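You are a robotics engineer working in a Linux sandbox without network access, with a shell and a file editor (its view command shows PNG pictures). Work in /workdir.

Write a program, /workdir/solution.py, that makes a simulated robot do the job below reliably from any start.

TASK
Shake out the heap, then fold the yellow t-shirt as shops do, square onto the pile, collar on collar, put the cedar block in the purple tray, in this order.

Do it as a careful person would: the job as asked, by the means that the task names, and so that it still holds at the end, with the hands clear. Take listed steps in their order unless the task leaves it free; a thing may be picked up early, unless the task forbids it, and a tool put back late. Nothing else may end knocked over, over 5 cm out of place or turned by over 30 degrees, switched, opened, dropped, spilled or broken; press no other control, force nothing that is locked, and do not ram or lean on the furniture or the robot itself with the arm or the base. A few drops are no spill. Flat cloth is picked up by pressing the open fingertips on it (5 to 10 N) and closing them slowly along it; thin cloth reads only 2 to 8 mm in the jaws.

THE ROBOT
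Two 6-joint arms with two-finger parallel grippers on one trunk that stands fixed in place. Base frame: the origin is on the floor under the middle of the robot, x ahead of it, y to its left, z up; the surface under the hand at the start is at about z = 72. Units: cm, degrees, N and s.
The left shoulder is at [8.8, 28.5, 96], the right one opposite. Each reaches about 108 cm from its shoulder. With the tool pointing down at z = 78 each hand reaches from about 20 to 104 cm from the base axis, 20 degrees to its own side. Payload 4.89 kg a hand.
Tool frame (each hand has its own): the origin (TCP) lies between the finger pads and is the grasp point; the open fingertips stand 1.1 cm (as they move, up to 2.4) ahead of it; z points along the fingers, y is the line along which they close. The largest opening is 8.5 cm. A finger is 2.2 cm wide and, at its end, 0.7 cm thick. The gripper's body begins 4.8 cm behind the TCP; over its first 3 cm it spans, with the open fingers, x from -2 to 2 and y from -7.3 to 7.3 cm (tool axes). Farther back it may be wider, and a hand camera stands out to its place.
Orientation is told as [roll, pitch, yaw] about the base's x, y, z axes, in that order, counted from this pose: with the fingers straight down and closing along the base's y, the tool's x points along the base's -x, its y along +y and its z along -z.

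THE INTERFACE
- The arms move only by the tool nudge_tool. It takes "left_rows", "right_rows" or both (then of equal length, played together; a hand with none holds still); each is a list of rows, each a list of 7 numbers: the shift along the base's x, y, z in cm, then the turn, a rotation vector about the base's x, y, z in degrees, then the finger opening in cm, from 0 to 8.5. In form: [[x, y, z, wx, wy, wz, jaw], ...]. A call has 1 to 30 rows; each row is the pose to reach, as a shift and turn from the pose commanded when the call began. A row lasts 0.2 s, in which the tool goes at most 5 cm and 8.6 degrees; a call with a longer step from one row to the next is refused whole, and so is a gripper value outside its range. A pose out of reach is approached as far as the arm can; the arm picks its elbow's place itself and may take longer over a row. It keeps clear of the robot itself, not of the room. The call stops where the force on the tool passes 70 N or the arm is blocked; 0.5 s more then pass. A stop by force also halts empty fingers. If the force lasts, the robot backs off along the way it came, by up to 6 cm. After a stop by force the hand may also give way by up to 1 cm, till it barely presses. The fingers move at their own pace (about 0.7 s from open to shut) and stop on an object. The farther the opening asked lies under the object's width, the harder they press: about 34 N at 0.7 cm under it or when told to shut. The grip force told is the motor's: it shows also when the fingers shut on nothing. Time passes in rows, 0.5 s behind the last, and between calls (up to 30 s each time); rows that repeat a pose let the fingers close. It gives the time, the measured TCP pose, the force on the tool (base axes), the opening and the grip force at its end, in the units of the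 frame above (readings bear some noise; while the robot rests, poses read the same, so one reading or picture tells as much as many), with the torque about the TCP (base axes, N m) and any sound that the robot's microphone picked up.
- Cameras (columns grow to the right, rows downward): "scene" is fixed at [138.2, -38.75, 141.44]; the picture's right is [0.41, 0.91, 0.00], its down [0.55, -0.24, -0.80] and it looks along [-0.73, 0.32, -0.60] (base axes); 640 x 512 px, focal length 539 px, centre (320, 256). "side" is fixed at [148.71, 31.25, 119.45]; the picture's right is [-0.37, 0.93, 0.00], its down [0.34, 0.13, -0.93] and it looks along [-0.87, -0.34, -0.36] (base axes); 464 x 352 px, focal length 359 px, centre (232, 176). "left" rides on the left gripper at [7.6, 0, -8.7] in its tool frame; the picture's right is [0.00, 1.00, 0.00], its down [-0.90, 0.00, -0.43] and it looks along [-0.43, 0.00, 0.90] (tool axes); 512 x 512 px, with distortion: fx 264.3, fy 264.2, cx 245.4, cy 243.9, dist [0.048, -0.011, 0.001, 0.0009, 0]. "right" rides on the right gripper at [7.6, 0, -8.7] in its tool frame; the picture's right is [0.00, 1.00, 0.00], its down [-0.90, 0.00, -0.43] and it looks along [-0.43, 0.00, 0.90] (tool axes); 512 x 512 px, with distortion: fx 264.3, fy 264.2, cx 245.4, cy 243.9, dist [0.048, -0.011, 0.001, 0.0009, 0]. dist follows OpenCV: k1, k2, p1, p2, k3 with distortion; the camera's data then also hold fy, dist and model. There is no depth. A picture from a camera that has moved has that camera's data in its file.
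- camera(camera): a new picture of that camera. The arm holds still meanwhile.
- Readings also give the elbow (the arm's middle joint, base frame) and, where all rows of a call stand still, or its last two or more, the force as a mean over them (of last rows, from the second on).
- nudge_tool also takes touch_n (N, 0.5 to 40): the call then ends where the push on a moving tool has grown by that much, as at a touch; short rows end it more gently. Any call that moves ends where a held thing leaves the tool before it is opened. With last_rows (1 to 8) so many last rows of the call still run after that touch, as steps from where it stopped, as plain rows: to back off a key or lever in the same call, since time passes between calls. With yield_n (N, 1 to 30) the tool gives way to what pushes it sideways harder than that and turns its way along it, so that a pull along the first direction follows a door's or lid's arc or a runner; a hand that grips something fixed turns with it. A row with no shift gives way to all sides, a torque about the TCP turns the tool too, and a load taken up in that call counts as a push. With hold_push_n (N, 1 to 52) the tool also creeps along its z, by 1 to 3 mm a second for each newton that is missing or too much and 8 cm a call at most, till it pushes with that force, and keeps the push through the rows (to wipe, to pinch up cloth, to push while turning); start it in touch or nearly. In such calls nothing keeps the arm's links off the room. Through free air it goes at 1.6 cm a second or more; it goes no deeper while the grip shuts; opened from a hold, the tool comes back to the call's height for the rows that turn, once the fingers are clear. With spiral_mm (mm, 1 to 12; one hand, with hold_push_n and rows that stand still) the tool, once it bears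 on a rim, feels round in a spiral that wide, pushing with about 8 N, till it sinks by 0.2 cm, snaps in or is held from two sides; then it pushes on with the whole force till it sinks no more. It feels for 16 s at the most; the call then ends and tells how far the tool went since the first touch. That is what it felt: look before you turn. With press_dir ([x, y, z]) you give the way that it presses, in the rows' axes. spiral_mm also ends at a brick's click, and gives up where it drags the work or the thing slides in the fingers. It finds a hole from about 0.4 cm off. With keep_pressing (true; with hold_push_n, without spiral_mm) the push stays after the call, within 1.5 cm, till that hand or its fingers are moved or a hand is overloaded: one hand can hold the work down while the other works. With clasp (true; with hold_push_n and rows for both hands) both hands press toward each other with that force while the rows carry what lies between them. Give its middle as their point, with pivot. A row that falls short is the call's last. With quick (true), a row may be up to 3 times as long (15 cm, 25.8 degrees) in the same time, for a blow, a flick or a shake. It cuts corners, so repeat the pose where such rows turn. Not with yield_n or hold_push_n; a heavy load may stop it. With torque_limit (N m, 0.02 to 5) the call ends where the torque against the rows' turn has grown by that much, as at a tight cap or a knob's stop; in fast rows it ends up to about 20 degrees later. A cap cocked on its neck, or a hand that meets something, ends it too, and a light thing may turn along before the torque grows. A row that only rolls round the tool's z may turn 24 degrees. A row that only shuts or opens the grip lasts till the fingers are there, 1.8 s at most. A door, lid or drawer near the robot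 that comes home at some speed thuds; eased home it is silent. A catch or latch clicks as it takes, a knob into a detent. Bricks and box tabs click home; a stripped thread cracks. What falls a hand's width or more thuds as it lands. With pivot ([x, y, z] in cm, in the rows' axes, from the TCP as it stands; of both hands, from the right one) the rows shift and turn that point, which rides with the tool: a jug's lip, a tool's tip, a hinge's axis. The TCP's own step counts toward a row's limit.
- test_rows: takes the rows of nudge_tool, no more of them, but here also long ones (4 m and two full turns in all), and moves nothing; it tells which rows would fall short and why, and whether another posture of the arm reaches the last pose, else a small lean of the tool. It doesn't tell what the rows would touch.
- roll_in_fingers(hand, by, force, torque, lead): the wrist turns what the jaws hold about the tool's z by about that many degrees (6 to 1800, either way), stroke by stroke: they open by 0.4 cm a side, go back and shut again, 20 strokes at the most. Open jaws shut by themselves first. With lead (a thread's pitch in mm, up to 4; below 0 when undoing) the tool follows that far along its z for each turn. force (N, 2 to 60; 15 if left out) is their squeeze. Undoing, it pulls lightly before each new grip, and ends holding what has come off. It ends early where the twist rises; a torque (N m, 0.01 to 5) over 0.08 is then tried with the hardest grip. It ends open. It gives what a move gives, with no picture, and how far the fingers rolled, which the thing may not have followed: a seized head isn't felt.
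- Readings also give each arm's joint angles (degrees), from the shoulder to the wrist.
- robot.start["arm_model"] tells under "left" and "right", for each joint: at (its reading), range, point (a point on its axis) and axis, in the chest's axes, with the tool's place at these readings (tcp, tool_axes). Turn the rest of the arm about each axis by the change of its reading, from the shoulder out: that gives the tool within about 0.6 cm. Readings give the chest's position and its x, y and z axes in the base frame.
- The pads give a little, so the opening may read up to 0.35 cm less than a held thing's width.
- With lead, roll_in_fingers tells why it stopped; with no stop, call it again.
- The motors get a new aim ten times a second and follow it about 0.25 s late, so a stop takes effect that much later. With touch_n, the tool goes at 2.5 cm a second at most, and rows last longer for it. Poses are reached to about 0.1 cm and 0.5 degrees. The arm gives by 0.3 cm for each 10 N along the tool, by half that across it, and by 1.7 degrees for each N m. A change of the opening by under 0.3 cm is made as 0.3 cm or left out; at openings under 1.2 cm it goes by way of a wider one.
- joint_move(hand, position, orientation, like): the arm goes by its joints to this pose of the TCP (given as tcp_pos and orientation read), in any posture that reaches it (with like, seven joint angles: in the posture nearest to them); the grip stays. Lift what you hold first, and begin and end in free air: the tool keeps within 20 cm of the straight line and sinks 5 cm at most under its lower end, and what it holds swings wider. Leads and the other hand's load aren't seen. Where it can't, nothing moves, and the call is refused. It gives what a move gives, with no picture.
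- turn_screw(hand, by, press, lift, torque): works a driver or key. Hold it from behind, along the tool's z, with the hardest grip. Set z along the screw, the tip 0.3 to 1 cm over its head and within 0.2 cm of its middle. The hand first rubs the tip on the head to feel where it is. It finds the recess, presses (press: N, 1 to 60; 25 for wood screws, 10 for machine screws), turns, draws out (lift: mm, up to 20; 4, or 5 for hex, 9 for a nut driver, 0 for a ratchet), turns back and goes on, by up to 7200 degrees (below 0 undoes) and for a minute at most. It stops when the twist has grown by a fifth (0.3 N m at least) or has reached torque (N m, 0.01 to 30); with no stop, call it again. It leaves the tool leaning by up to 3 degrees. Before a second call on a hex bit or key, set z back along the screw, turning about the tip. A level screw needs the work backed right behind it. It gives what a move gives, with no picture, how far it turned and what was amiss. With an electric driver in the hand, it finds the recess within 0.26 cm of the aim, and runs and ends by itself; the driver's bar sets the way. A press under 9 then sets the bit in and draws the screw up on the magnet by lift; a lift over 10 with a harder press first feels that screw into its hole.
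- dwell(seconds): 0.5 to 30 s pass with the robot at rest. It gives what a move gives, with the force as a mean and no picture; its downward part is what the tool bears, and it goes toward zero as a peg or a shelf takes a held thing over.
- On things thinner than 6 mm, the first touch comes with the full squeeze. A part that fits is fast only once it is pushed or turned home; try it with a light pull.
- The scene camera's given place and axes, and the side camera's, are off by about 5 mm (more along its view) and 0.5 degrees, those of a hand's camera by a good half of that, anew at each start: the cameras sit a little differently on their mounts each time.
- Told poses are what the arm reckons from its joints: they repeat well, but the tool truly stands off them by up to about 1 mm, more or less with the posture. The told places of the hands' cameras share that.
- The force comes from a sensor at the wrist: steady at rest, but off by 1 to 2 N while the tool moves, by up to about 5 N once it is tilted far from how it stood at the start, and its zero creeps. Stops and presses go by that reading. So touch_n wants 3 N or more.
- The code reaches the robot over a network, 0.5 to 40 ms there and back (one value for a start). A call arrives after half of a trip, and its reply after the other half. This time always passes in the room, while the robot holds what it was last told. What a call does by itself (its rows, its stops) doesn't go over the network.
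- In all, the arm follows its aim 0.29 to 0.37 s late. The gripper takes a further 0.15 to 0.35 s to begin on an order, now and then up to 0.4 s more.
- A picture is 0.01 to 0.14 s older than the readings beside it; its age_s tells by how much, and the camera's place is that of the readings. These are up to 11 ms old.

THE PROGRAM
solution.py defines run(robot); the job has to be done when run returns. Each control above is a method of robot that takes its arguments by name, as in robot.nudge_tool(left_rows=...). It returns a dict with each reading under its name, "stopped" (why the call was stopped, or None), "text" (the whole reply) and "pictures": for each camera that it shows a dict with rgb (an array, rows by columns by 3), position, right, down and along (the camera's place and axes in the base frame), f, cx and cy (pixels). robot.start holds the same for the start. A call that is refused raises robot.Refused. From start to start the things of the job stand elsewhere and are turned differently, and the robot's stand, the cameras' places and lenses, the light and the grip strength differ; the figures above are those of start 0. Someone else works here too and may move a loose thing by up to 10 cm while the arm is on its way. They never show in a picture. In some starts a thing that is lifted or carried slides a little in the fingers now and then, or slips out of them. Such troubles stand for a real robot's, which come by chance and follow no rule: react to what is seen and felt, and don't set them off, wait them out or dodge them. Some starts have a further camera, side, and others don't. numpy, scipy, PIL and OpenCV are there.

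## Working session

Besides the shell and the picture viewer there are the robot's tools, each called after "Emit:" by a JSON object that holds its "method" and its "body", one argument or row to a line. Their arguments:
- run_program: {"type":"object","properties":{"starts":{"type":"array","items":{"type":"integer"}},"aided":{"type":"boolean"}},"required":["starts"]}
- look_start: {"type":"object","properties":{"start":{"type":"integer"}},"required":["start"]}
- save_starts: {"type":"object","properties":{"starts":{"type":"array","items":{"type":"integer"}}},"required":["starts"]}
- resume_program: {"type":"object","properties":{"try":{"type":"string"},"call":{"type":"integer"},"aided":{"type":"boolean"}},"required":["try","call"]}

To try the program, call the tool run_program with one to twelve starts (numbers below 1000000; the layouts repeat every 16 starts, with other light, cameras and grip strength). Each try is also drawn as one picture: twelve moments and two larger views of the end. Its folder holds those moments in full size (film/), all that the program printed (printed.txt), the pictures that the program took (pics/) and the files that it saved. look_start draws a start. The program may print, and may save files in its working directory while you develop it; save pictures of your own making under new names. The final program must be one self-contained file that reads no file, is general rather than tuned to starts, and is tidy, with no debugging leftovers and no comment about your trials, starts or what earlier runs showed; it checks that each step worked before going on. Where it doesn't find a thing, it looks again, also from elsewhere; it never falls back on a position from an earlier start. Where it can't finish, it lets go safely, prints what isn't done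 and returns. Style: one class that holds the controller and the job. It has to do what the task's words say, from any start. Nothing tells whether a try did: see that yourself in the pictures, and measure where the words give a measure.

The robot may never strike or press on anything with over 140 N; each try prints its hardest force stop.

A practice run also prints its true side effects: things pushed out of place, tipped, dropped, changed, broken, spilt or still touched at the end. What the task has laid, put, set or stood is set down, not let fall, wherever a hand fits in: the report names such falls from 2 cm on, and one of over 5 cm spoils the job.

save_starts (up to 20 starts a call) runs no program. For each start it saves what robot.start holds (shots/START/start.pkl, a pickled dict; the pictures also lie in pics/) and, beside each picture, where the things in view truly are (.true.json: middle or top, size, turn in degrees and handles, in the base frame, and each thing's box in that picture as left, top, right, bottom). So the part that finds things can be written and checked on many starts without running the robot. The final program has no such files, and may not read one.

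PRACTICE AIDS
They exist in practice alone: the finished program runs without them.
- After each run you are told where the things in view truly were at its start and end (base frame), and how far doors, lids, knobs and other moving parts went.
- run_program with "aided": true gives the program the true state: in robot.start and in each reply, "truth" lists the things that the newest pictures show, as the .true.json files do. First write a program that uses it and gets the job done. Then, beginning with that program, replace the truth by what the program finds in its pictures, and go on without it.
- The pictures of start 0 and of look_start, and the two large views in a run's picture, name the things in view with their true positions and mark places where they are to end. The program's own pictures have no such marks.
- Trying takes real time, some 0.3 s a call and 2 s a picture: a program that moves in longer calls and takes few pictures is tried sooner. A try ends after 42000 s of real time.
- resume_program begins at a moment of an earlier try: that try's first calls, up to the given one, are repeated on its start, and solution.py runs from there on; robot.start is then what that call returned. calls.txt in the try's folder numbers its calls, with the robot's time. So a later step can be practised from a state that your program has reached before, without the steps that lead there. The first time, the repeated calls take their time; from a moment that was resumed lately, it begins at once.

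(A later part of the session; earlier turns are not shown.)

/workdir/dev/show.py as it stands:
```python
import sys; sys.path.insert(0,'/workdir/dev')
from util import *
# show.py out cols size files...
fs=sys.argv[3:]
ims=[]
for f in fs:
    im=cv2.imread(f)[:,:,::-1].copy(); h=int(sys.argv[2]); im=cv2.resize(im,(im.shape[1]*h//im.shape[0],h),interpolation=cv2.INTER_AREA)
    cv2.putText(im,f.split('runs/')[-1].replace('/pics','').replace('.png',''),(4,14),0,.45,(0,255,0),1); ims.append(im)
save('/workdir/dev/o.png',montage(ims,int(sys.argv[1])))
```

Emit:
{"method": "run_program", "body": {
  "starts": [304,305,306,307,309,310,311,313,316,317,329,1604]
}}

```text
start 304: the program ran to its end; ended at 251 s after 127 calls; force stops 0; side effects: none; picture: runs/025_start304/film.png
truly, at the start (base frame, cm): yellow t-shirt middle [60.6, 37.8, 75.2], its own corners (two of the hem, then the upper outer ends) [[57.6, 45.2, 72.1], [60.7, 38.6, 72.1], [52.8, 30.0, 72.1], [66.1, 45.5, 72.1]], the middle of its top edge [61.1, 29.1, 72.5], 20% lying open; cedar block middle [82.2, 29.1, 73.1], turned 70.0 degrees; purple tray top [84.3, -40.0, 72.6], turned 90.0 degrees
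truly, at the end (base frame, cm): yellow t-shirt middle [67.6, -40.0, 78.3], its own corners (two of the hem, then the upper outer ends) [[60.4, -45.3, 77.4], [60.9, -36.0, 78.2], [66.4, -34.9, 78.3], [61.8, -43.1, 78.2]], the middle of its top edge [58.0, -38.2, 77.1], 27% lying open; cedar block middle [84.2, -40.1, 73.7], turned 90.0 degrees; purple tray top [84.3, -40.0, 72.6], turned 90.0 degrees; folded red t-shirt middle [67.2, -40.5, 75.7], turned 91.0 degrees; yellow cleaning cloth middle [17.7, 67.7, 88.1], its own corners [[28.1, 75.7, 88.2], [8.4, 76.3, 88.1], [7.7, 60.4, 88.1], [27.3, 59.8, 88.1]], 100% lying open; folded blue t-shirt middle [67.7, -39.9, 73.6], turned 89.0 degrees; order board middle [71.5, -40.0, 73.5], turned 90.0 degrees

start 305: the program ran to its end; ended at 246 s after 127 calls; force stops 0; side effects: none; picture: runs/025_start305/film.png
truly, at the start (base frame, cm): yellow t-shirt middle [75.8, -32.1, 75.2], its own corners (two of the hem, then the upper outer ends) [[75.9, -40.0, 72.1], [75.4, -32.7, 72.1], [85.8, -27.5, 72.1], [67.9, -37.3, 72.1]], the middle of its top edge [78.4, -23.8, 72.5], 21% lying open; cedar block middle [48.8, -17.4, 73.1], turned -55.0 degrees; purple tray top [46.0, 50.2, 72.6], turned -89.0 degrees; folded red t-shirt middle [63.1, 50.9, 75.7], turned -88.0 degrees; folded blue t-shirt middle [62.6, 50.3, 73.6], turned -91.0 degrees
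truly, at the end (base frame, cm): yellow t-shirt middle [61.9, 51.0, 78.4], its own corners (two of the hem, then the upper outer ends) [[67.6, 56.8, 78.9], [69.9, 46.6, 78.2], [67.1, 48.0, 79.7], [66.2, 54.9, 78.4]], the middle of its top edge [72.9, 51.3, 76.9], 26% lying open; cedar block middle [46.1, 50.3, 73.7], turned -90.0 degrees; purple tray top [46.0, 50.2, 72.6], turned -89.0 degrees; order board middle [58.8, 50.4, 73.5], turned -89.0 degrees; folded red t-shirt middle [63.1, 50.9, 75.7], turned -88.0 degrees; folded blue t-shirt middle [62.6, 50.3, 73.6], turned -91.0 degrees

start 306: the program ran to its end; ended at 1096 s after 509 calls; force stops 0; side effects: none; picture: runs/025_start306/film.png
truly, at the start (base frame, cm): yellow t-shirt middle [68.1, 33.0, 75.2], its own corners (two of the hem, then the upper outer ends) [[68.7, 40.9, 72.1], [68.5, 33.6, 72.1], [57.6, 29.5, 72.1], [76.5, 37.3, 72.1]], the middle of its top edge [64.6, 25.0, 72.5], 21% lying open; cedar block middle [92.2, 31.0, 73.1], turned 110.0 degrees; purple tray top [94.3, -40.0, 72.6], turned 90.0 degrees; yellow cleaning cloth middle [27.7, 67.7, 88.1], its own corners [[38.1, 75.7, 88.2], [18.4, 76.3, 88.1], [17.7, 60.4, 88.1], [37.3, 59.8, 88.1]], 100% lying open
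truly, at the end (base frame, cm): yellow t-shirt middle [78.8, -40.5, 78.3], its own corners (two of the hem, then the upper outer ends) [[70.6, -46.0, 77.1], [72.3, -35.5, 78.6], [75.0, -42.9, 79.6], [73.1, -39.4, 78.6]], the middle of its top edge [69.2, -40.4, 77.1], 26% lying open; cedar block middle [94.8, -40.1, 73.7], turned 90.0 degrees; purple tray top [94.3, -40.0, 72.6], turned 90.0 degrees; yellow cleaning cloth middle [27.7, 67.7, 88.1], its own corners [[38.1, 75.7, 88.2], [18.4, 76.3, 88.1], [17.7, 60.4, 88.1], [37.3, 59.8, 88.1]], 100% lying open
Setback: the shirt does not lie square on the pile
Setback: an arm was held up: stopped in row 2 (left hand): the arm was blocked (arm near the other arm); the commanded pose is now the measured one
Setback: the shirt would not lie flat

start 307: the program ran to its end; ended at 216 s after 106 calls; force stops 0; side effects: none; picture: runs/025_start307/film.png
truly, at the start (base frame, cm): yellow t-shirt middle [64.2, -18.2, 75.2], its own corners (two of the hem, then the upper outer ends) [[62.5, -25.9, 72.1], [63.7, -18.7, 72.1], [75.0, -16.1, 72.1], [55.3, -21.4, 72.1]], the middle of its top edge [68.7, -10.7, 72.5], 21% lying open; cedar block middle [37.6, -9.8, 73.1], turned -61.0 degrees; purple tray top [37.6, 60.1, 72.6], turned -90.0 degrees; folded red t-shirt middle [54.7, 60.6, 75.7], turned -89.0 degrees; folded blue t-shirt middle [54.1, 60.0, 73.6], turned -91.0 degrees; order board middle [50.4, 60.1, 73.5], turned -90.0 degrees
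truly, at the end (base frame, cm): yellow t-shirt middle [53.3, 59.6, 78.2], its own corners (two of the hem, then the upper outer ends) [[60.6, 65.3, 77.6], [61.2, 54.9, 77.6], [56.8, 55.7, 77.8], [56.5, 64.2, 79.2]], the middle of its top edge [65.0, 61.3, 77.2], 27% lying open; cedar block middle [37.2, 60.0, 73.7], turned -90.0 degrees; purple tray top [37.6, 60.1, 72.6], turned -90.0 degrees; folded red t-shirt middle [54.6, 60.7, 75.7], turned -89.0 degrees; order board middle [50.4, 60.1, 73.5], turned -90.0 degrees; folded blue t-shirt middle [54.1, 60.0, 73.6], turned -91.0 degrees

start 309: the program ran to its end; ended at 253 s after 127 calls; force stops 0; side effects: none; picture: runs/025_start309/film.png
truly, at the start (base frame, cm): yellow t-shirt middle [68.8, 38.9, 75.2], its own corners (two of the hem, then the upper outer ends) [[67.5, 46.8, 72.1], [69.1, 39.6, 72.1], [59.6, 32.9, 72.1], [75.9, 45.3, 72.1]], the middle of its top edge [67.5, 30.3, 72.5], 21% lying open; cedar block middle [88.9, 32.3, 73.1], turned 97.0 degrees; purple tray top [94.3, -35.0, 72.6], turned 90.0 degrees; yellow cleaning cloth middle [27.7, 72.8, 88.1], its own corners [[38.1, 80.7, 88.2], [18.4, 81.3, 88.1], [17.6, 65.5, 88.1], [37.3, 64.8, 88.1]], 100% lying open
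truly, at the end (base frame, cm): yellow t-shirt middle [78.3, -35.2, 78.3], its own corners (two of the hem, then the upper outer ends) [[70.0, -39.4, 77.4], [72.0, -30.4, 78.3], [75.2, -30.2, 79.2], [75.2, -38.4, 79.1]], the middle of its top edge [66.5, -35.6, 77.0], 27% lying open; cedar block middle [94.7, -34.7, 73.7], turned 90.0 degrees; purple tray top [94.3, -35.0, 72.6], turned 90.0 degrees; yellow cleaning cloth middle [27.7, 72.8, 88.1], its own corners [[38.1, 80.7, 88.2], [18.4, 81.3, 88.1], [17.6, 65.5, 88.1], [37.3, 64.8, 88.1]], 100% lying open

start 310: the program ran to its end; ended at 252 s after 127 calls; force stops 0; side effects: none; picture: runs/025_start310/film.png
truly, at the start (base frame, cm): yellow t-shirt middle [71.9, 33.7, 75.2], its own corners (two of the hem, then the upper outer ends) [[71.4, 41.6, 72.1], [72.3, 34.4, 72.1], [62.1, 28.7, 72.1], [79.6, 39.3, 72.1]], the middle of its top edge [69.7, 25.3, 72.5], 20% lying open; cedar block middle [92.7, 31.5, 73.1], turned 62.0 degrees; purple tray top [94.3, -40.0, 72.6], turned 90.0 degrees; folded red t-shirt middle [77.2, -40.5, 75.7], turned 91.0 degrees; yellow cleaning cloth middle [27.7, 67.7, 88.1], its own corners [[38.1, 75.7, 88.2], [18.4, 76.3, 88.1], [17.7, 60.4, 88.1], [37.3, 59.8, 88.1]], 100% lying open; folded blue t-shirt middle [77.7, -39.9, 73.6], turned 89.0 degrees
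truly, at the end (base frame, cm): yellow t-shirt middle [76.9, -40.4, 78.4], its own corners (two of the hem, then the upper outer ends) [[71.4, -46.3, 79.0], [70.5, -35.8, 78.0], [73.7, -36.7, 79.4], [72.5, -44.3, 78.5]], the middle of its top edge [65.3, -39.1, 75.8], 28% lying open; cedar block middle [94.3, -40.1, 73.7], turned 90.0 degrees; purple tray top [94.3, -40.0, 72.6], turned 90.0 degrees; yellow cleaning cloth middle [27.7, 67.7, 88.1], its own corners [[38.1, 75.7, 88.2], [18.4, 76.3, 88.1], [17.7, 60.4, 88.1], [37.3, 59.8, 88.1]], 100% lying open

start 311: the program ran to its end; ended at 257 s after 129 calls; force stops 0; side effects: none; picture: runs/025_start311/film.png
truly, at the start (base frame, cm): yellow t-shirt middle [71.0, 32.5, 75.2], its own corners (two of the hem, then the upper outer ends) [[69.5, 40.3, 72.1], [71.2, 33.2, 72.1], [61.8, 26.3, 72.1], [77.9, 39.0, 72.1]], the middle of its top edge [69.8, 23.9, 72.5], 21% lying open; cedar block middle [93.7, 29.6, 73.1], turned 106.0 degrees; purple tray top [94.3, -40.0, 72.6], turned 90.0 degrees; yellow cleaning cloth middle [27.7, 67.7, 88.1], its own corners [[38.1, 75.7, 88.2], [18.4, 76.3, 88.1], [17.7, 60.4, 88.1], [37.3, 59.8, 88.1]], 100% lying open
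truly, at the end (base frame, cm): yellow t-shirt middle [77.5, -39.9, 78.3], its own corners (two of the hem, then the upper outer ends) [[68.8, -45.9, 77.5], [71.3, -34.4, 77.1], [72.4, -34.8, 79.0], [71.2, -43.0, 77.9]], the middle of its top edge [65.8, -39.7, 76.9], 27% lying open; cedar block middle [94.4, -39.5, 73.7], turned 90.0 degrees; purple tray top [94.3, -40.0, 72.6], turned 90.0 degrees; yellow cleaning cloth middle [27.7, 67.7, 88.1], its own corners [[38.1, 75.7, 88.2], [18.4, 76.3, 88.1], [17.7, 60.4, 88.1], [37.3, 59.8, 88.1]], 100% lying open

start 313: the program ran to its end; ended at 272 s after 141 calls; force stops 0; side effects: none; picture: runs/025_start313/film.png
truly, at the start (base frame, cm): yellow t-shirt middle [71.4, 32.4, 75.2], its own corners (two of the hem, then the upper outer ends) [[72.7, 40.3, 72.1], [71.9, 33.0, 72.1], [60.8, 29.6, 72.1], [80.1, 36.2, 72.1]], the middle of its top edge [67.5, 24.7, 72.5], 21% lying open; cedar block middle [95.6, 30.4, 73.1], turned 71.0 degrees; purple tray top [98.0, -40.4, 72.6], turned 89.0 degrees; yellow cleaning cloth middle [32.7, 67.7, 88.1], its own corners [[43.1, 75.7, 88.2], [23.4, 76.3, 88.1], [22.7, 60.4, 88.1], [42.3, 59.8, 88.1]], 100% lying open
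truly, at the end (base frame, cm): yellow t-shirt middle [79.9, -40.4, 78.4], its own corners (two of the hem, then the upper outer ends) [[73.0, -45.2, 77.5], [73.4, -36.4, 77.9], [77.0, -38.1, 78.0], [75.2, -46.3, 79.1]], the middle of its top edge [69.2, -40.4, 76.4], 26% lying open; cedar block middle [98.4, -40.4, 73.7], turned 90.0 degrees; purple tray top [98.0, -40.4, 72.6], turned 89.0 degrees; yellow cleaning cloth middle [32.7, 67.7, 88.1], its own corners [[43.1, 75.7, 88.2], [23.4, 76.3, 88.1], [22.7, 60.4, 88.1], [42.3, 59.8, 88.1]], 100% lying open

start 316: the program ran to its end; ended at 254 s after 126 calls; force stops 0; side effects: none; picture: runs/025_start316/film.png
truly, at the start (base frame, cm): yellow t-shirt middle [69.9, 32.2, 75.2], its own corners (two of the hem, then the upper outer ends) [[70.5, 40.1, 72.1], [70.3, 32.8, 72.1], [59.4, 28.7, 72.1], [78.3, 36.5, 72.1]], the middle of its top edge [66.4, 24.2, 72.5], 21% lying open; cedar block middle [89.8, 30.6, 73.1], turned 111.0 degrees; purple tray top [94.3, -40.0, 72.6], turned 90.0 degrees; yellow cleaning cloth middle [27.7, 67.7, 88.1], its own corners [[38.1, 75.7, 88.2], [18.4, 76.3, 88.1], [17.7, 60.4, 88.1], [37.3, 59.8, 88.1]], 100% lying open
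truly, at the end (base frame, cm): yellow t-shirt middle [78.0, -40.0, 78.4], its own corners (two of the hem, then the upper outer ends) [[71.4, -45.5, 78.1], [71.3, -35.3, 78.0], [73.6, -34.0, 78.9], [75.3, -44.1, 79.7]], the middle of its top edge [66.6, -40.6, 76.9], 27% lying open; cedar block middle [94.4, -40.1, 73.7], turned 90.0 degrees; purple tray top [94.3, -40.0, 72.6], turned 90.0 degrees; yellow cleaning cloth middle [27.7, 67.7, 88.1], its own corners [[38.1, 75.7, 88.2], [18.4, 76.3, 88.1], [17.7, 60.4, 88.1], [37.3, 59.8, 88.1]], 100% lying open

start 317: the program ran to its end; ended at 233 s after 118 calls; force stops 0; side effects: none; picture: runs/025_start317/film.png
truly, at the start (base frame, cm): yellow t-shirt middle [71.3, -22.1, 75.2], its own corners (two of the hem, then the upper outer ends) [[69.6, -29.8, 72.1], [70.8, -22.6, 72.1], [82.1, -20.0, 72.1], [62.4, -25.3, 72.1]], the middle of its top edge [75.8, -14.6, 72.5], 21% lying open; cedar block middle [41.9, -13.6, 73.1], turned -97.0 degrees; purple tray top [40.7, 55.0, 72.6], turned -90.0 degrees; folded red t-shirt middle [57.8, 55.5, 75.7], turned -89.0 degrees; folded blue t-shirt middle [57.3, 54.9, 73.6], turned -91.0 degrees; order board middle [53.5, 55.0, 73.5], turned -90.0 degrees
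truly, at the end (base frame, cm): yellow t-shirt middle [56.8, 55.7, 78.3], its own corners (two of the hem, then the upper outer ends) [[64.9, 61.0, 77.7], [65.2, 50.9, 77.1], [61.5, 51.5, 79.4], [59.8, 59.7, 78.8]], the middle of its top edge [68.0, 56.3, 76.9], 27% lying open; cedar block middle [40.7, 54.9, 73.7], turned -90.0 degrees; purple tray top [40.7, 55.0, 72.6], turned -90.0 degrees; folded red t-shirt middle [57.8, 55.5, 75.7], turned -89.0 degrees; order board middle [53.5, 55.0, 73.5], turned -90.0 degrees; folded blue t-shirt middle [57.3, 54.9, 73.6], turned -91.0 degrees

start 329: the program ran to its end; ended at 270 s after 144 calls; force stops 0; side effects: none; picture: runs/025_start329/film.png
truly, at the start (base frame, cm): yellow t-shirt middle [71.4, 32.4, 75.2], its own corners (two of the hem, then the upper outer ends) [[72.7, 40.3, 72.1], [71.9, 33.0, 72.1], [60.8, 29.6, 72.1], [80.1, 36.2, 72.1]], the middle of its top edge [67.5, 24.7, 72.5], 21% lying open; cedar block middle [95.6, 30.4, 73.1], turned 71.0 degrees; purple tray top [98.0, -40.4, 72.6], turned 89.0 degrees
truly, at the end (base frame, cm): yellow t-shirt middle [81.9, -40.2, 78.3], its own corners (two of the hem, then the upper outer ends) [[76.2, -44.8, 77.2], [76.7, -36.6, 77.9], [79.5, -36.2, 79.6], [75.4, -44.7, 77.0]], the middle of its top edge [68.8, -38.7, 76.1], 29% lying open; cedar block middle [98.3, -40.7, 73.7], turned 89.0 degrees; purple tray top [98.0, -40.4, 72.6], turned 89.0 degrees; yellow cleaning cloth middle [32.7, 67.7, 88.1], its own corners [[43.1, 75.7, 88.2], [23.4, 76.3, 88.1], [22.7, 60.4, 88.1], [42.3, 59.8, 88.1]], 100% lying open

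start 1604: the program ran to its end; ended at 493 s after 246 calls; force stops 0; side effects: none; picture: runs/025_start1604/film.png
truly, at the start (base frame, cm): yellow t-shirt middle [71.4, -30.2, 75.2], its own corners (two of the hem, then the upper outer ends) [[70.9, -38.1, 72.1], [71.0, -30.8, 72.1], [81.8, -26.5, 72.1], [63.1, -34.8, 72.1]], the middle of its top edge [74.7, -22.1, 72.5], 21% lying open; cedar block middle [45.3, -25.9, 73.1], turned -71.0 degrees; purple tray top [40.8, 45.6, 72.6], turned -90.0 degrees
truly, at the end (base frame, cm): yellow t-shirt middle [56.8, 45.9, 78.3], its own corners (two of the hem, then the upper outer ends) [[62.9, 52.2, 79.2], [64.9, 42.0, 77.5], [61.5, 48.2, 79.4], [59.9, 49.8, 78.8]], the middle of its top edge [67.8, 46.9, 76.9], 27% lying open; cedar block middle [41.1, 45.7, 73.7], turned 90.0 degrees; purple tray top [40.8, 45.6, 72.6], turned -90.0 degrees; folded red t-shirt middle [57.9, 45.9, 75.7], turned -88.0 degrees; order board middle [53.6, 45.6, 73.5], turned -90.0 degrees; folded blue t-shirt middle [57.3, 45.4, 73.6], turned -91.0 degrees
Setback: injected at square_up
```

```bash
cd /workdir; for d in runs/025_start*; do echo "== $d"; grep -E "package|on pile|SETBACK|END| ! " $d/log.txt | grep -v "touch" | cut -c1-200; done; python dev/fin.py 025 330 6 "on pile:-1:0,on pile:-1:1"
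```

```text
== runs/025_start1604
[ 1748 172.3] package [55.3, -0.5, -0.7] [21.7, 18.1] 0.05
[ 2169 200.4] on pile [-0.2, 0.2] 0.9 [21.4, 18.0] 0.07 [[-0.7, -0.2], [-0.5, -0.7]] 0.53
[ 2169 200.4] SETBACK injected at square_up
[ 3628 404.1] package [55.1, -0.8, 1.8] [21.4, 18.5] 0.05
[ 3954 431.1] on pile [-0.2, -0.1] -0.24 [21.7, 18.8] 0.07 [[-0.6, -0.3], [-0.2, -0.0]] 0.5
[ 4024 493.3] END
== runs/025_start304
[ 1746 170.8] package [74.3, 0.1, -175.8] [21.7, 18.7] 0.07
[ 2138 197.7] on pile [-0.1, -0.4] -3.97 [21.8, 20.1] 0.11 [[-0.1, -0.3], [-0.0, 1.2]] 1.05
[ 2199 251.2] END
== runs/025_start305
[ 1731 171.1] package [54.8, 6.6, 1.7] [21.8, 18.4] 0.06
[ 2147 199.9] on pile [-0.2, 0.4] 1.0 [21.9, 18.9] 0.11 [[-0.7, 0.3], [-0.2, -0.6]] 0.77
[ 2200 245.8] END
== runs/025_start306
[ 1659 169.2] package [74.6, 0.4, -175.5] [21.3, 18.0] 0.06
[ 2045 195.1] on pile [-1.0, 0.2] -3.76 [20.5, 18.1] 0.08 [[-1.8, -0.3], [0.1, -0.3]] 0.79
[ 2045 195.1] SETBACK the shirt does not lie square on the pile
[ 2850 305.9]     ! right hand out of reach, approached as far as the arm can: row 11 (row 11: the arm would meet the other arm; short by 0.3 cm and 0.0 degrees)
[ 2888 310.3]     ! stopped in row 2 (left hand): the arm was blocked (arm near the other arm); the commanded pose is now the measured one
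[ 2888 310.3] SETBACK an arm was held up: stopped in row 2 (left hand): the arm was blocked (arm near the other arm); the commanded pose is now the measured one
[ 2980 319.6]     ! stopped in row 12 (right hand): the held thing left the tool; the commanded pose is now the measured one
[ 6047 716.4] SETBACK the shirt would not lie flat
[ 7936 1012.6] package [74.8, 0.9, -177.7] [21.4, 18.8] 0.06
[ 8214 1042.0] on pile [-0.8, 0.2] -3.64 [20.8, 19.1] 0.08 [[-2.2, 0.0], [0.3, 0.2]] 0.86
[ 8268 1096.3] END
== runs/025_start307
[ 1506 154.4] package [55.9, -0.4, -0.1] [22.3, 18.3] 0.07
[ 1981 184.9] on pile [0.0, -1.2] -1.31 [23.0, 19.0] 0.12 [[0.0, -1.2], [0.2, 1.3]] 1.06
[ 2018 215.6] END
== runs/025_start309
[ 1713 170.5] package [74.1, 2.3, -179.9] [21.8, 18.0] 0.06
[ 2149 199.4] on pile [0.5, -0.4] -1.42 [23.3, 18.0] 0.09 [[0.5, -1.1], [-0.1, -0.1]] 0.63
[ 2208 252.6] END
== runs/025_start310
[ 1784 167.9] package [73.6, 0.4, -178.4] [22.2, 18.4] 0.07
[ 2163 197.4] on pile [1.4, 0.2] -0.89 [22.8, 19.4] 0.09 [[1.1, 0.3], [-1.7, -0.0]] 1.14
[ 2225 252.1] END
== runs/025_start311
[ 1767 171.5] package [73.0, 1.7, -173.5] [22.4, 18.8] 0.1
[ 2213 201.1] on pile [0.7, -1.0] -2.43 [22.8, 19.1] 0.12 [[0.3, -0.9], [-0.4, 1.2]] 1.35
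[ 2276 257.4] END
== runs/025_start313
[ 1737 175.7] package [74.1, 0.7, -180.6] [21.8, 18.1] 0.05
[ 2110 202.3] on pile [1.7, -0.2] 0.53 [21.8, 18.7] 0.09 [[1.1, -0.3], [-2.3, -0.0]] 0.9
[ 2219 217.6] on pile [1.2, -0.2] 0.95 [22.1, 18.7] 0.1 [[0.8, -0.2], [-1.6, -0.0]] 1.06
[ 2278 271.8] END
== runs/025_start316
[ 1623 171.9] package [74.4, 1.1, -174.7] [21.6, 18.7] 0.06
[ 2073 201.6] on pile [0.6, -0.6] -5.48 [23.8, 19.8] 0.14 [[0.4, -0.4], [-0.5, 1.4]] 1.15
[ 2136 254.3] END
== runs/025_start317
[ 1812 174.9] package [59.2, -1.2, 1.4] [21.7, 18.5] 0.06
[ 2299 204.6] on pile [0.1, -0.0] 0.28 [22.2, 18.9] 0.09 [[-0.2, -0.2], [-0.5, -0.1]] 0.64
[ 2331 232.6] END
== runs/025_start329
[ 1727 161.6] package [74.8, 0.8, -173.4] [22.0, 18.3] 0.05
[ 2083 188.1] on pile [2.7, 0.1] 1.05 [23.1, 18.0] 0.08 [[2.7, -0.4], [-2.6, -0.4]] 0.6
[ 2203 203.0] on pile [1.4, -0.1] -0.13 [24.5, 18.3] 0.09 [[2.1, -0.5], [-0.6, -0.3]] 0.93
[ 2303 218.5] on pile [0.7, -0.2] 0.71 [24.7, 18.2] 0.08 [[1.4, -0.6], [0.2, -0.3]] 0.67
[ 2352 269.6] END
```

View /workdir/dev/o.png

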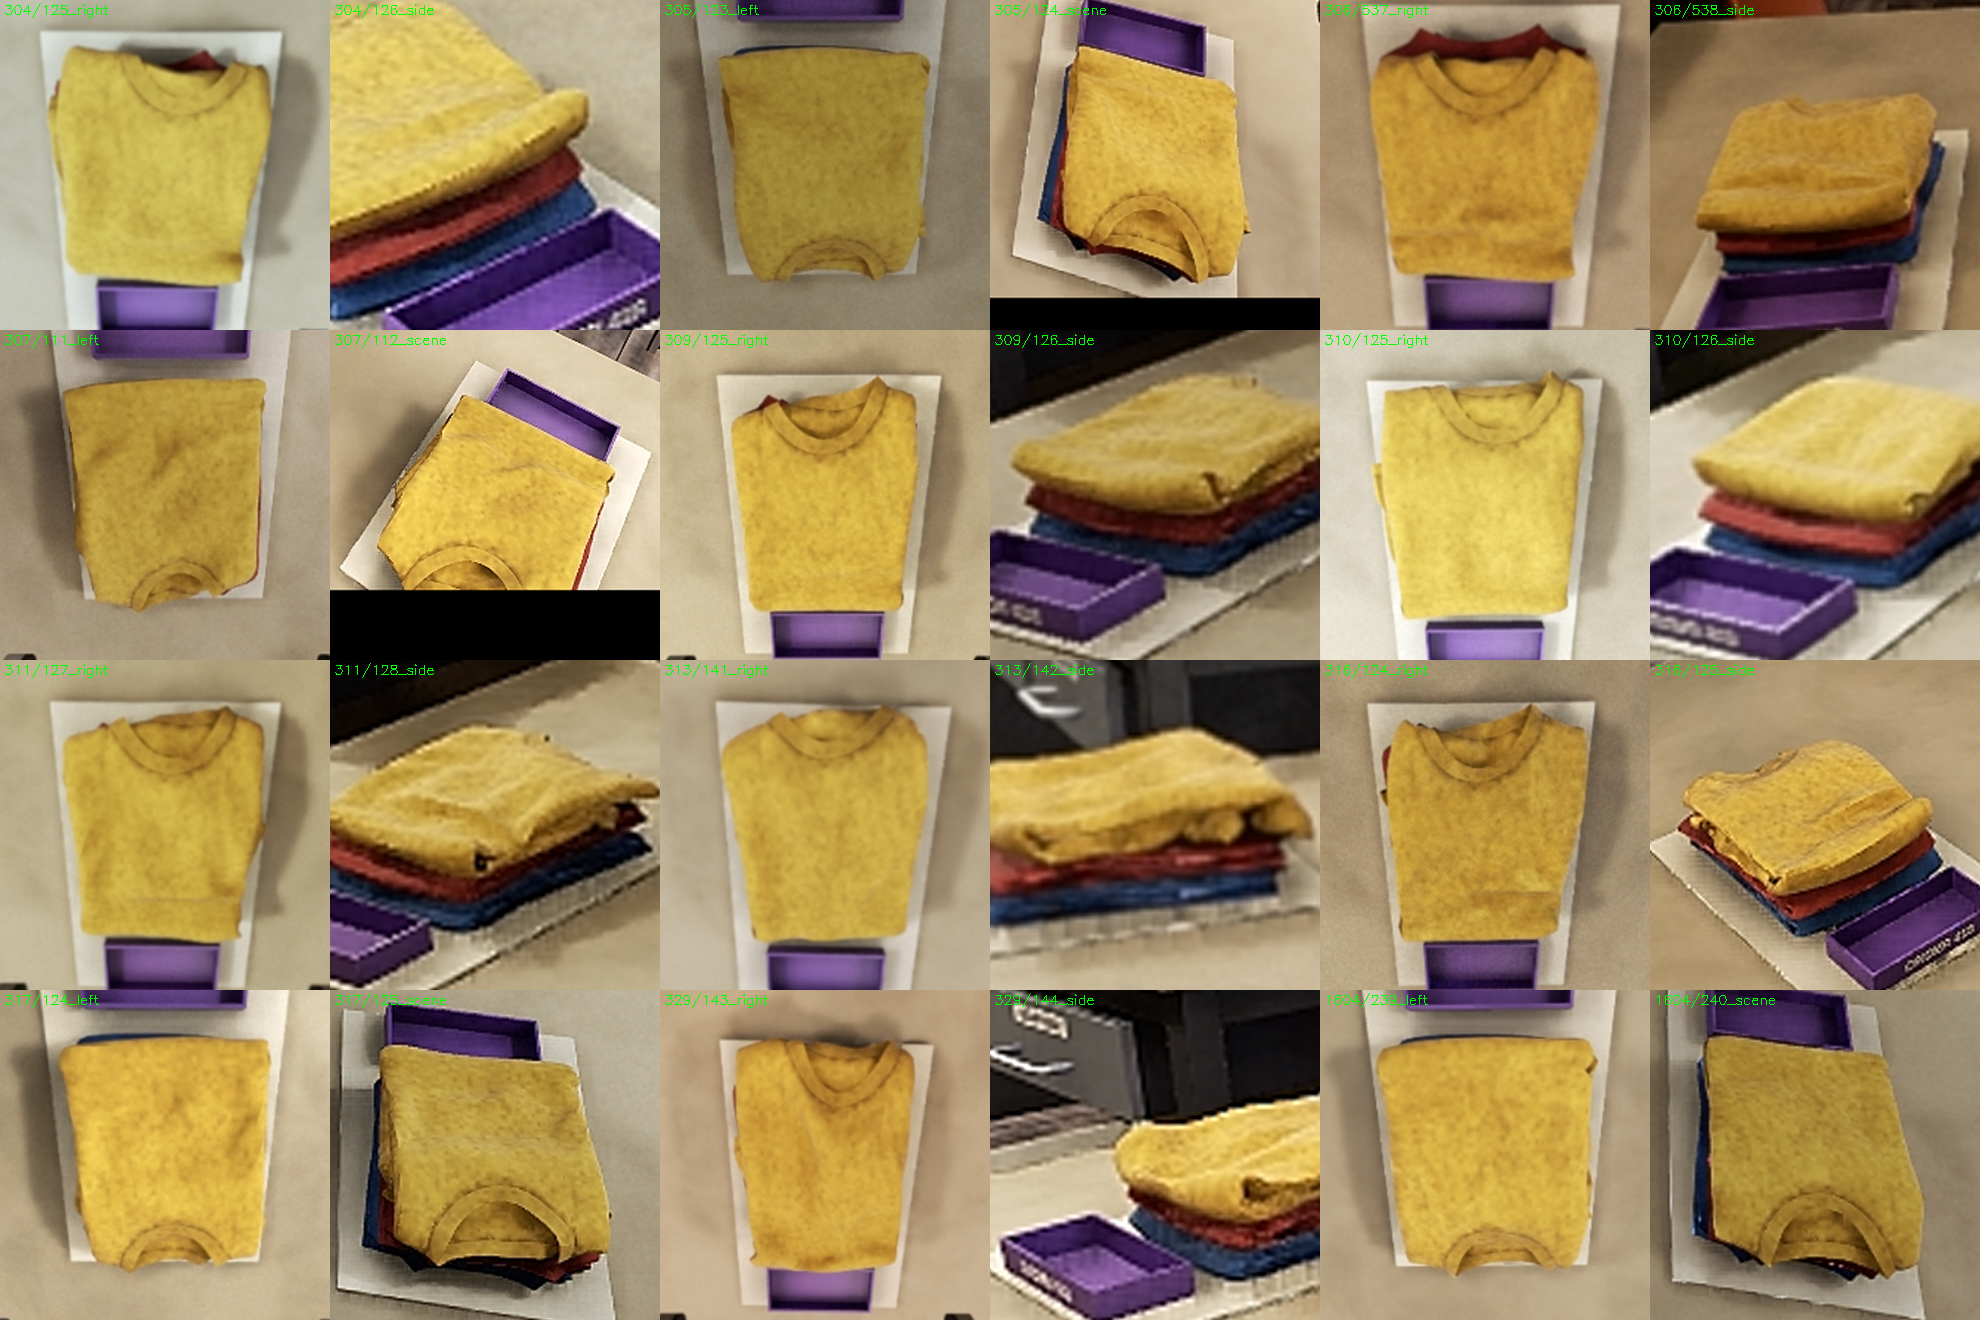

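```bash
cd /workdir; sed -n '/195.1\] SETBACK/,/ 36[0-9].[0-9]\] /p' runs/025_start306/log.txt | cut -c1-250 | head -70; grep -E " flat | front |SETBACK|snap" runs/025_start306/log.txt | cut -c1-110; python dev/show.py 8 250 runs/025_start306/snap_{09,1?,2?,3?}.png
```

```text
[ 2045 195.1] SETBACK the shirt does not lie square on the pile
[ 2056 202.6] place [65.0, 0.0] wanted [-1.0, -0.0]
[ 2059 205.5] snap 10 [78.9, -40.8] 365
[ 2131 214.2]   down | [ 42.1 42.1 102. -0.1 -0.2 0. ] F [-0.3, 0.0, -0.2] T [-1.0, -4.0] w 4.0 j -22 -22 | [ 78. -43.3 77.5 -0.1 0.2 -0.3] F [-0.6, 0.5, 4.7] T [-2.0, -2.0] w 5.08 j -12 12
[ 2184 216.8]   pinched | [ 42.1 42.1 102. -0.1 -0.2 0. ] F [-0.3, -0.1, -0.6] T [1.0, -3.0] w 4.0 j -22 -22 | [ 78.1 -41. 77.5 -0.1 -0.1 0. ] F [1.0, 0.6, 4.1] T [3.0, -4.0] w 0.99 j -10 10
[ 2350 233.6] snap 11 [65.7, 3.1] 462
[ 2350 233.6] hems [(np.float32(3.58), array([63.5,  0.3, 45.2]))]
[ 2350 233.6] plans [7.2, 6.2]
[ 2373 238.6]   down | [54.2 11.5 72.4 65.6 -3.2 0.8] F [0.3, 0.7, 10.7] T [-13.0, -34.0] w 4.12 j 84 84 | [73.8 -9.7 72.3 38.6 1.8 -2.3] F [-1.2, -0.1, 8.7] T [19.0, 12.0] w 4.12 j -24 25
[ 2403 241.1]   pinched | [55.7 10.7 72.5 65.8 -2.6 0.8] F [-2.0, 1.8, 10.1] T [4.0, -12.0] w 0.56 j 85 85 | [72.8 -8.4 72.4 38.8 1.5 -2. ] F [-0.5, -2.6, 9.6] T [11.0, -1.0] w 0.28 j -23 23
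[ 2439 244.7]   lifted | [ 74.6 12.4 118.9 22.4 -7. 2.8] F [-0.1, -0.5, -0.5] T [4.0, -1.0] w 0.43 j 35 35 | [ 74.5 -12.3 119. -4.3 -6.7 -3.3] F [-1.0, 0.2, 0.1] T [-4.0, -13.0] w 0.25 j 17 -17
[ 2475 248.6]   taut | [ 74.7 19.8 119. 22.3 -7.1 3. ] F [0.0, -2.8, -0.9] T [-10.0, 0.0] w 0.43 j 29 29 | [ 74.5 -19.7 119. -4. -6.7 -3.4] F [-0.5, 2.6, 0.4] T [11.0, -7.0] w 0.25 j 10 -10
[ 2544 256.6]   laid | [49. 19.4 73.2 22.2 -0. -0.2] F [0.5, -2.3, 0.3] T [-5.0, -2.0] w 0.43 j 34 34 | [ 49. -19.5 73.2 -4.2 -0.1 0.2] F [-0.2, 2.4, 0.8] T [8.0, -5.0] w 0.25 j 16 -16
[ 2560 258.6] place [65.0, 0.0] wanted [-1.0, -0.0]
[ 2565 261.1] snap 12 [57.2, -0.5] 807
[ 2565 261.1] hems []
[ 2565 261.1] plans [7.5, 6.5]
[ 2574 266.0]   down | [ 63.8 19.9 72.2 -35.1 1.3 1.9] F [-0.3, 0.3, 2.0] T [-6.0, -1.0] w 4.0 j -28 -28 | [ 70.5 -13.9 72.1 57.7 1.9 -1.2] F [0.0, 0.2, 1.4] T [-1.0, -2.0] w 4.0 j -46 46
[ 2583 267.0]   down | [ 63.8 19.9 72.1 -35.1 1.4 2. ] F [-0.3, 0.7, 4.5] T [-12.0, 6.0] w 4.03 j -28 -28 | [ 70.5 -13.9 72. 57.7 2. -1.4] F [-0.5, -0.5, 8.4] T [5.0, 10.0] w 4.03 j -46 46
[ 2603 269.4]   pinched | [ 62.8 18.5 72.2 -35. 1.1 2.1] F [1.2, 0.3, 5.9] T [-5.0, -3.0] w 0.28 j -26 -26 | [ 69.2 -12.9 72. 57.7 1.9 -1.2] F [0.0, -1.6, 8.9] T [-1.0, 0.0] w 0.31 j -45 45
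[ 2625 272.8]   lifted | [ 74.4 15.5 119.1 -46.2 -5.1 1.7] F [-0.7, -0.2, -0.5] T [-2.0, -10.0] w 0.28 j -36 -36 | [ 74.5 -15.5 119. 46.5 -5.1 -1.8] F [-0.8, 0.0, 0.3] T [1.0, -9.0] w 0.31 j -36 36
[ 2640 275.2]   taut | [ 74.3 18.6 119.1 -46.3 -5.1 1.9] F [0.4, -2.0, -0.7] T [-21.0, 5.0] w 0.28 j -38 -38 | [ 74.5 -18.6 119. 46.6 -5.2 -1.8] F [-0.6, 3.3, 0.4] T [1.0, -9.0] w 0.31 j -39 39
[ 2702 283.3]   laid | [ 49. 18.3 73.2 -46.3 0. 0. ] F [0.3, -2.1, -0.3] T [-5.0, 4.0] w 0.28 j -33 -33 | [ 49. -18.4 73.2 46.4 -0.1 0.1] F [-0.1, 2.4, 0.4] T [5.0, -5.0] w 0.31 j -33 34
[ 2714 285.3] place [65.0, 0.0] wanted [-1.0, -0.0]
[ 2717 287.7] snap 13 [63.7, -1.3] 1211
[ 2717 287.7] hems [(np.float32(1.55), array([ 77.6, -10.3, 155.6])), (np.float32(3.05), array([ 61.5,  16.9, -98.8])), (np.float32(1.77), array([46.9,  2.3, -1.2]))]
[ 2717 287.7] flat [77.3, -11.9, 154.1] 10.32 11.31 2.9
[ 2718 287.7] plans [-4.6, -8.0, -2.9, -2.3, -3.7, -2.9, -4.6, -8.0, -2.9, -2.3, -3.7, -2.9]
[ 2734 293.6]   down | [ 83.2 4.1 72.2 100.7 2.6 0.7] F [-0.6, 0.0, 4.0] T [-7.0, 4.0] w 4.09 j 118 118 | [ 70.6 -24.1 72. 24.2 0.9 -2.3] F [-0.2, -0.1, 1.5] T [3.0, -5.0] w 4.03 j -21 21
[ 2742 294.6]   down | [ 83.3 4.1 72.2 100.7 2.7 0.7] F [-1.3, 0.4, 4.9] T [-5.0, 3.0] w 4.09 j 117 118 | [ 70.6 -24.1 72. 24.2 1.1 -2.4] F [-2.3, -0.7, 9.1] T [14.0, 11.0] w 4.09 j -21 21
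[ 2767 297.0]   pinched | [ 81.6 3.9 72.3 100.8 2.3 0.8] F [2.0, -0.5, 6.1] T [-7.0, 9.0] w 0.4 j 118 118 | [ 70.1 -22.5 72. 24.2 0.9 -2.3] F [0.1, -2.3, 8.8] T [8.0, -3.0] w 0.31 j -20 20
[ 2816 302.3]   lifted | [ 73.9 17.2 118.9 35. -3.1 1.3] F [-0.8, 0.2, -0.5] T [-5.0, -11.0] w 0.4 j 44 44 | [ 46.3 17. 119. -41.6 -1.4 -2.1] F [-0.5, 0.9, 0.6] T [-13.0, -7.0] w 0.31 j 86 -86
[ 2850 305.9]     ! right hand out of reach, approached as far as the arm can: row 11 (row 11: the arm would meet the other arm; short by 0.3 cm and 0.0 degrees)
[ 2850 305.9]   taut | [ 78.2 17.3 119. 35. -8.3 3.1] F [-1.1, -0.4, -0.9] T [4.0, -1.0] w 0.4 j 43 43 | [ 42.3 17.1 119. -41.6 -1.5 -2.1] F [0.9, 0.0, 0.8] T [2.0, -5.0] w 0.31 j 89 -89
[ 2888 310.3]     ! stopped in row 2 (left hand): the arm was blocked (arm near the other arm); the commanded pose is now the measured one
[ 2888 310.3] SETBACK an arm was held up: stopped in row 2 (left hand): the arm was blocked (arm near the other arm); the commanded pose is now the measured one
[ 2980 319.6]     ! stopped in row 12 (right hand): the held thing left the tool; the commanded pose is now the measured one
[ 3243 350.2] place [65.0, 0.0] wanted [-1.0, -0.0]
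[ 3248 353.5] snap 14 [73.1, 18.1] 401
[ 3248 353.5] hems [(np.float32(2.09), array([ 70.3,  23. , -78. ])), (np.float32(3.83), array([69.9, 16.3, 76.1]))]
[ 3248 353.5] plans [5.9, 4.9, 6.7, 5.7]
[ 3278 359.1]   down | [56.5 19.7 72.1 76.4 -2.8 0.7] F [0.1, -0.1, 3.9] T [3.0, 0.0] w 4.0 j 86 86 | [ 87.5 17.4 72.7 61.3 -10.8 -23. ] F [-1.7, 1.0, 4.9] T [-10.0, -17.0] w 4.0 j -34 34
[ 3323 362.2]   pinched | [58.2 19.1 72.1 76.4 -2.6 0.4] F [-0.3, -0.4, 5.1] T [4.0, -9.0] w 0.47 j 86 86 | [ 86.1 18.3 72.5 61.2 -10.6 -23. ] F [-1.0, -0.8, 4.7] T [-6.0, -22.0] w 0.43 j -33 33
[   14  10.3] snap 1 [67.6, 32.8] 294
[  224  29.2] snap 2 [67.1, 7.7] 631
[  557  54.9] snap 3 [63.4, -0.5] 1026
[  557  54.9] flat [79.3, -1.0, 178.3] 12.08 13.1 10.6
[  776  85.1] snap 4 [60.0, -3.4] 1428
[  776  85.1] flat [60.1, 18.0, -90.8] 1.32 0.74 -0.49
[  776  85.1] front [4.099999904632568, 7.099999904632568]
[ 1105 115.4] snap 5 [64.2, -0.4] 1424
[ 1105 115.4] flat [42.7, -1.3, 2.2] 1.63 0.73 -0.61
[ 1105 115.4] front [7.199999809265137, 8.199999809265137]
[ 1260 131.2] snap 6 [64.0, -4.1] 1089
[ 1437 147.4] snap 7 [63.6, -0.2] 746
[ 1656 166.5] snap 8 [74.5, 0.4] 361
[ 2045 195.1] snap 9 [78.7, -40.9] 341
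[ 2045 195.1] SETBACK the shirt does not lie square on the pile
[ 2059 205.5] snap 10 [78.9, -40.8] 365
[ 2350 233.6] snap 11 [65.7, 3.1] 462
[ 2565 261.1] snap 12 [57.2, -0.5] 807
[ 2717 287.7] snap 13 [63.7, -1.3] 1211
[ 2717 287.7] flat [77.3, -11.9, 154.1] 10.32 11.31 2.9
[ 2888 310.3] SETBACK an arm was held up: stopped in row 2 (left hand): the arm was blocked (arm near the othe
[ 3248 353.5] snap 14 [73.1, 18.1] 401
[ 3528 384.0] snap 15 [58.1, -2.8] 964
[ 3770 410.6] snap 16 [63.8, -2.6] 909
[ 4010 437.1] snap 17 [59.2, -1.6] 881
[ 4190 461.9] snap 18 [63.8, -3.4] 902
[ 4190 461.9] flat [62.3, 11.5, -86.2] 10.63 11.57 12.42
[ 4396 491.2] snap 19 [60.1, -0.3] 1249
[ 4616 518.5] snap 20 [58.8, 0.0] 1005
[ 4834 545.7] snap 21 [61.2, -0.8] 1132
[ 4834 545.7] flat [61.5, 19.6, -87.5] 4.84 5.93 1.88
[ 5032 575.5] snap 22 [60.7, 0.4] 1044
[ 5032 575.5] flat [60.8, 18.0, -91.6] 7.75 8.71 3.01
[ 5249 603.8] snap 23 [61.1, 1.8] 964
[ 5249 603.8] flat [61.4, 16.7, -84.9] 14.0 15.22 11.09
[ 5453 632.2] snap 24 [58.3, 1.7] 1073
[ 5453 632.2] flat [76.4, 2.1, 178.4] 6.87 7.67 5.74
[ 5633 662.4] snap 25 [61.0, -0.7] 1166
[ 5633 662.4] flat [59.4, 18.3, -87.3] 3.98 6.27 2.95
[ 5870 691.3] snap 26 [61.2, -0.5] 1033
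[ 5870 691.3] flat [77.6, -1.6, 177.9] 10.08 10.94 11.07
[ 6047 716.4] SETBACK the shirt would not lie flat
[ 6058 727.0] snap 27 [60.1, 4.9] 1336
[ 6058 727.0] flat [60.6, -15.9, 91.8] 1.1 1.46 0.45
[ 6058 727.0] front [57.599998474121094, 56.29999923706055]
[ 6242 756.3] snap 28 [60.5, -2.3] 1338
[ 6242 756.3] flat [55.8, 17.9, -77.3] 0.77 3.03 -0.2
[ 6481 784.4] snap 29 [61.4, 0.9] 1024
[ 6481 784.4] flat [77.6, 0.4, 178.6] 10.86 11.75 9.87
[ 6670 814.5] snap 30 [60.0, 5.2] 1401
[ 6670 814.5] flat [60.8, -16.2, 91.2] 1.39 1.48 -0.91
[ 6670 814.5] front [77.5, 72.0999984741211]
[ 6830 843.2] snap 31 [60.4, -2.6] 1341
[ 6830 843.2] flat [55.1, 17.2, -74.2] 0.91 3.12 -0.85
[ 7036 870.9] snap 32 [59.4, 2.3] 997
[ 7036 870.9] flat [74.8, 3.1, -178.1] 12.63 13.7 13.34
[ 7235 901.7] snap 33 [60.4, 5.3] 1406
[ 7235 901.7] flat [60.4, -15.9, 89.0] 1.52 1.27 -0.48
[ 7235 901.7] front [85.5999984741211, 70.30000305175781]
[ 7423 930.0] snap 34 [60.7, -2.7] 1347
[ 7423 930.0] flat [56.5, 17.8, -77.3] 1.05 2.67 -0.58
[ 7423 930.0] front [8.600000381469727, 6.300000190734863]
[ 7624 960.7] snap 35 [64.7, 1.1] 1416
[ 7624 960.7] flat [43.5, -0.3, 2.6] 0.84 1.08 -0.06
[ 7624 960.7] front [9.0, 10.699999809265137]
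[ 7724 976.7] snap 36 [64.5, -2.8] 1079
[ 7820 992.1] snap 37 [64.2, 0.7] 755
[ 7933 1009.8] snap 38 [74.5, 1.1] 375
[ 8214 1042.0] snap 39 [78.6, -40.8] 366
[ 8214 1042.0] front [67.19999694824219]
[ 8216 1043.9] snap 40 [78.6, -40.8] 366
[ 8220 1047.7] snap 41 [78.6, -40.8] 366
[ 8239 1066.9] snap 42 [78.6, -40.8] 366
[ 8242 1070.0] snap 43 [78.6, -40.8] 366
[ 8264 1091.4] snap 44 [78.6, -40.8] 366
[ 8265 1092.5] snap 45 [78.6, -40.8] 366
```

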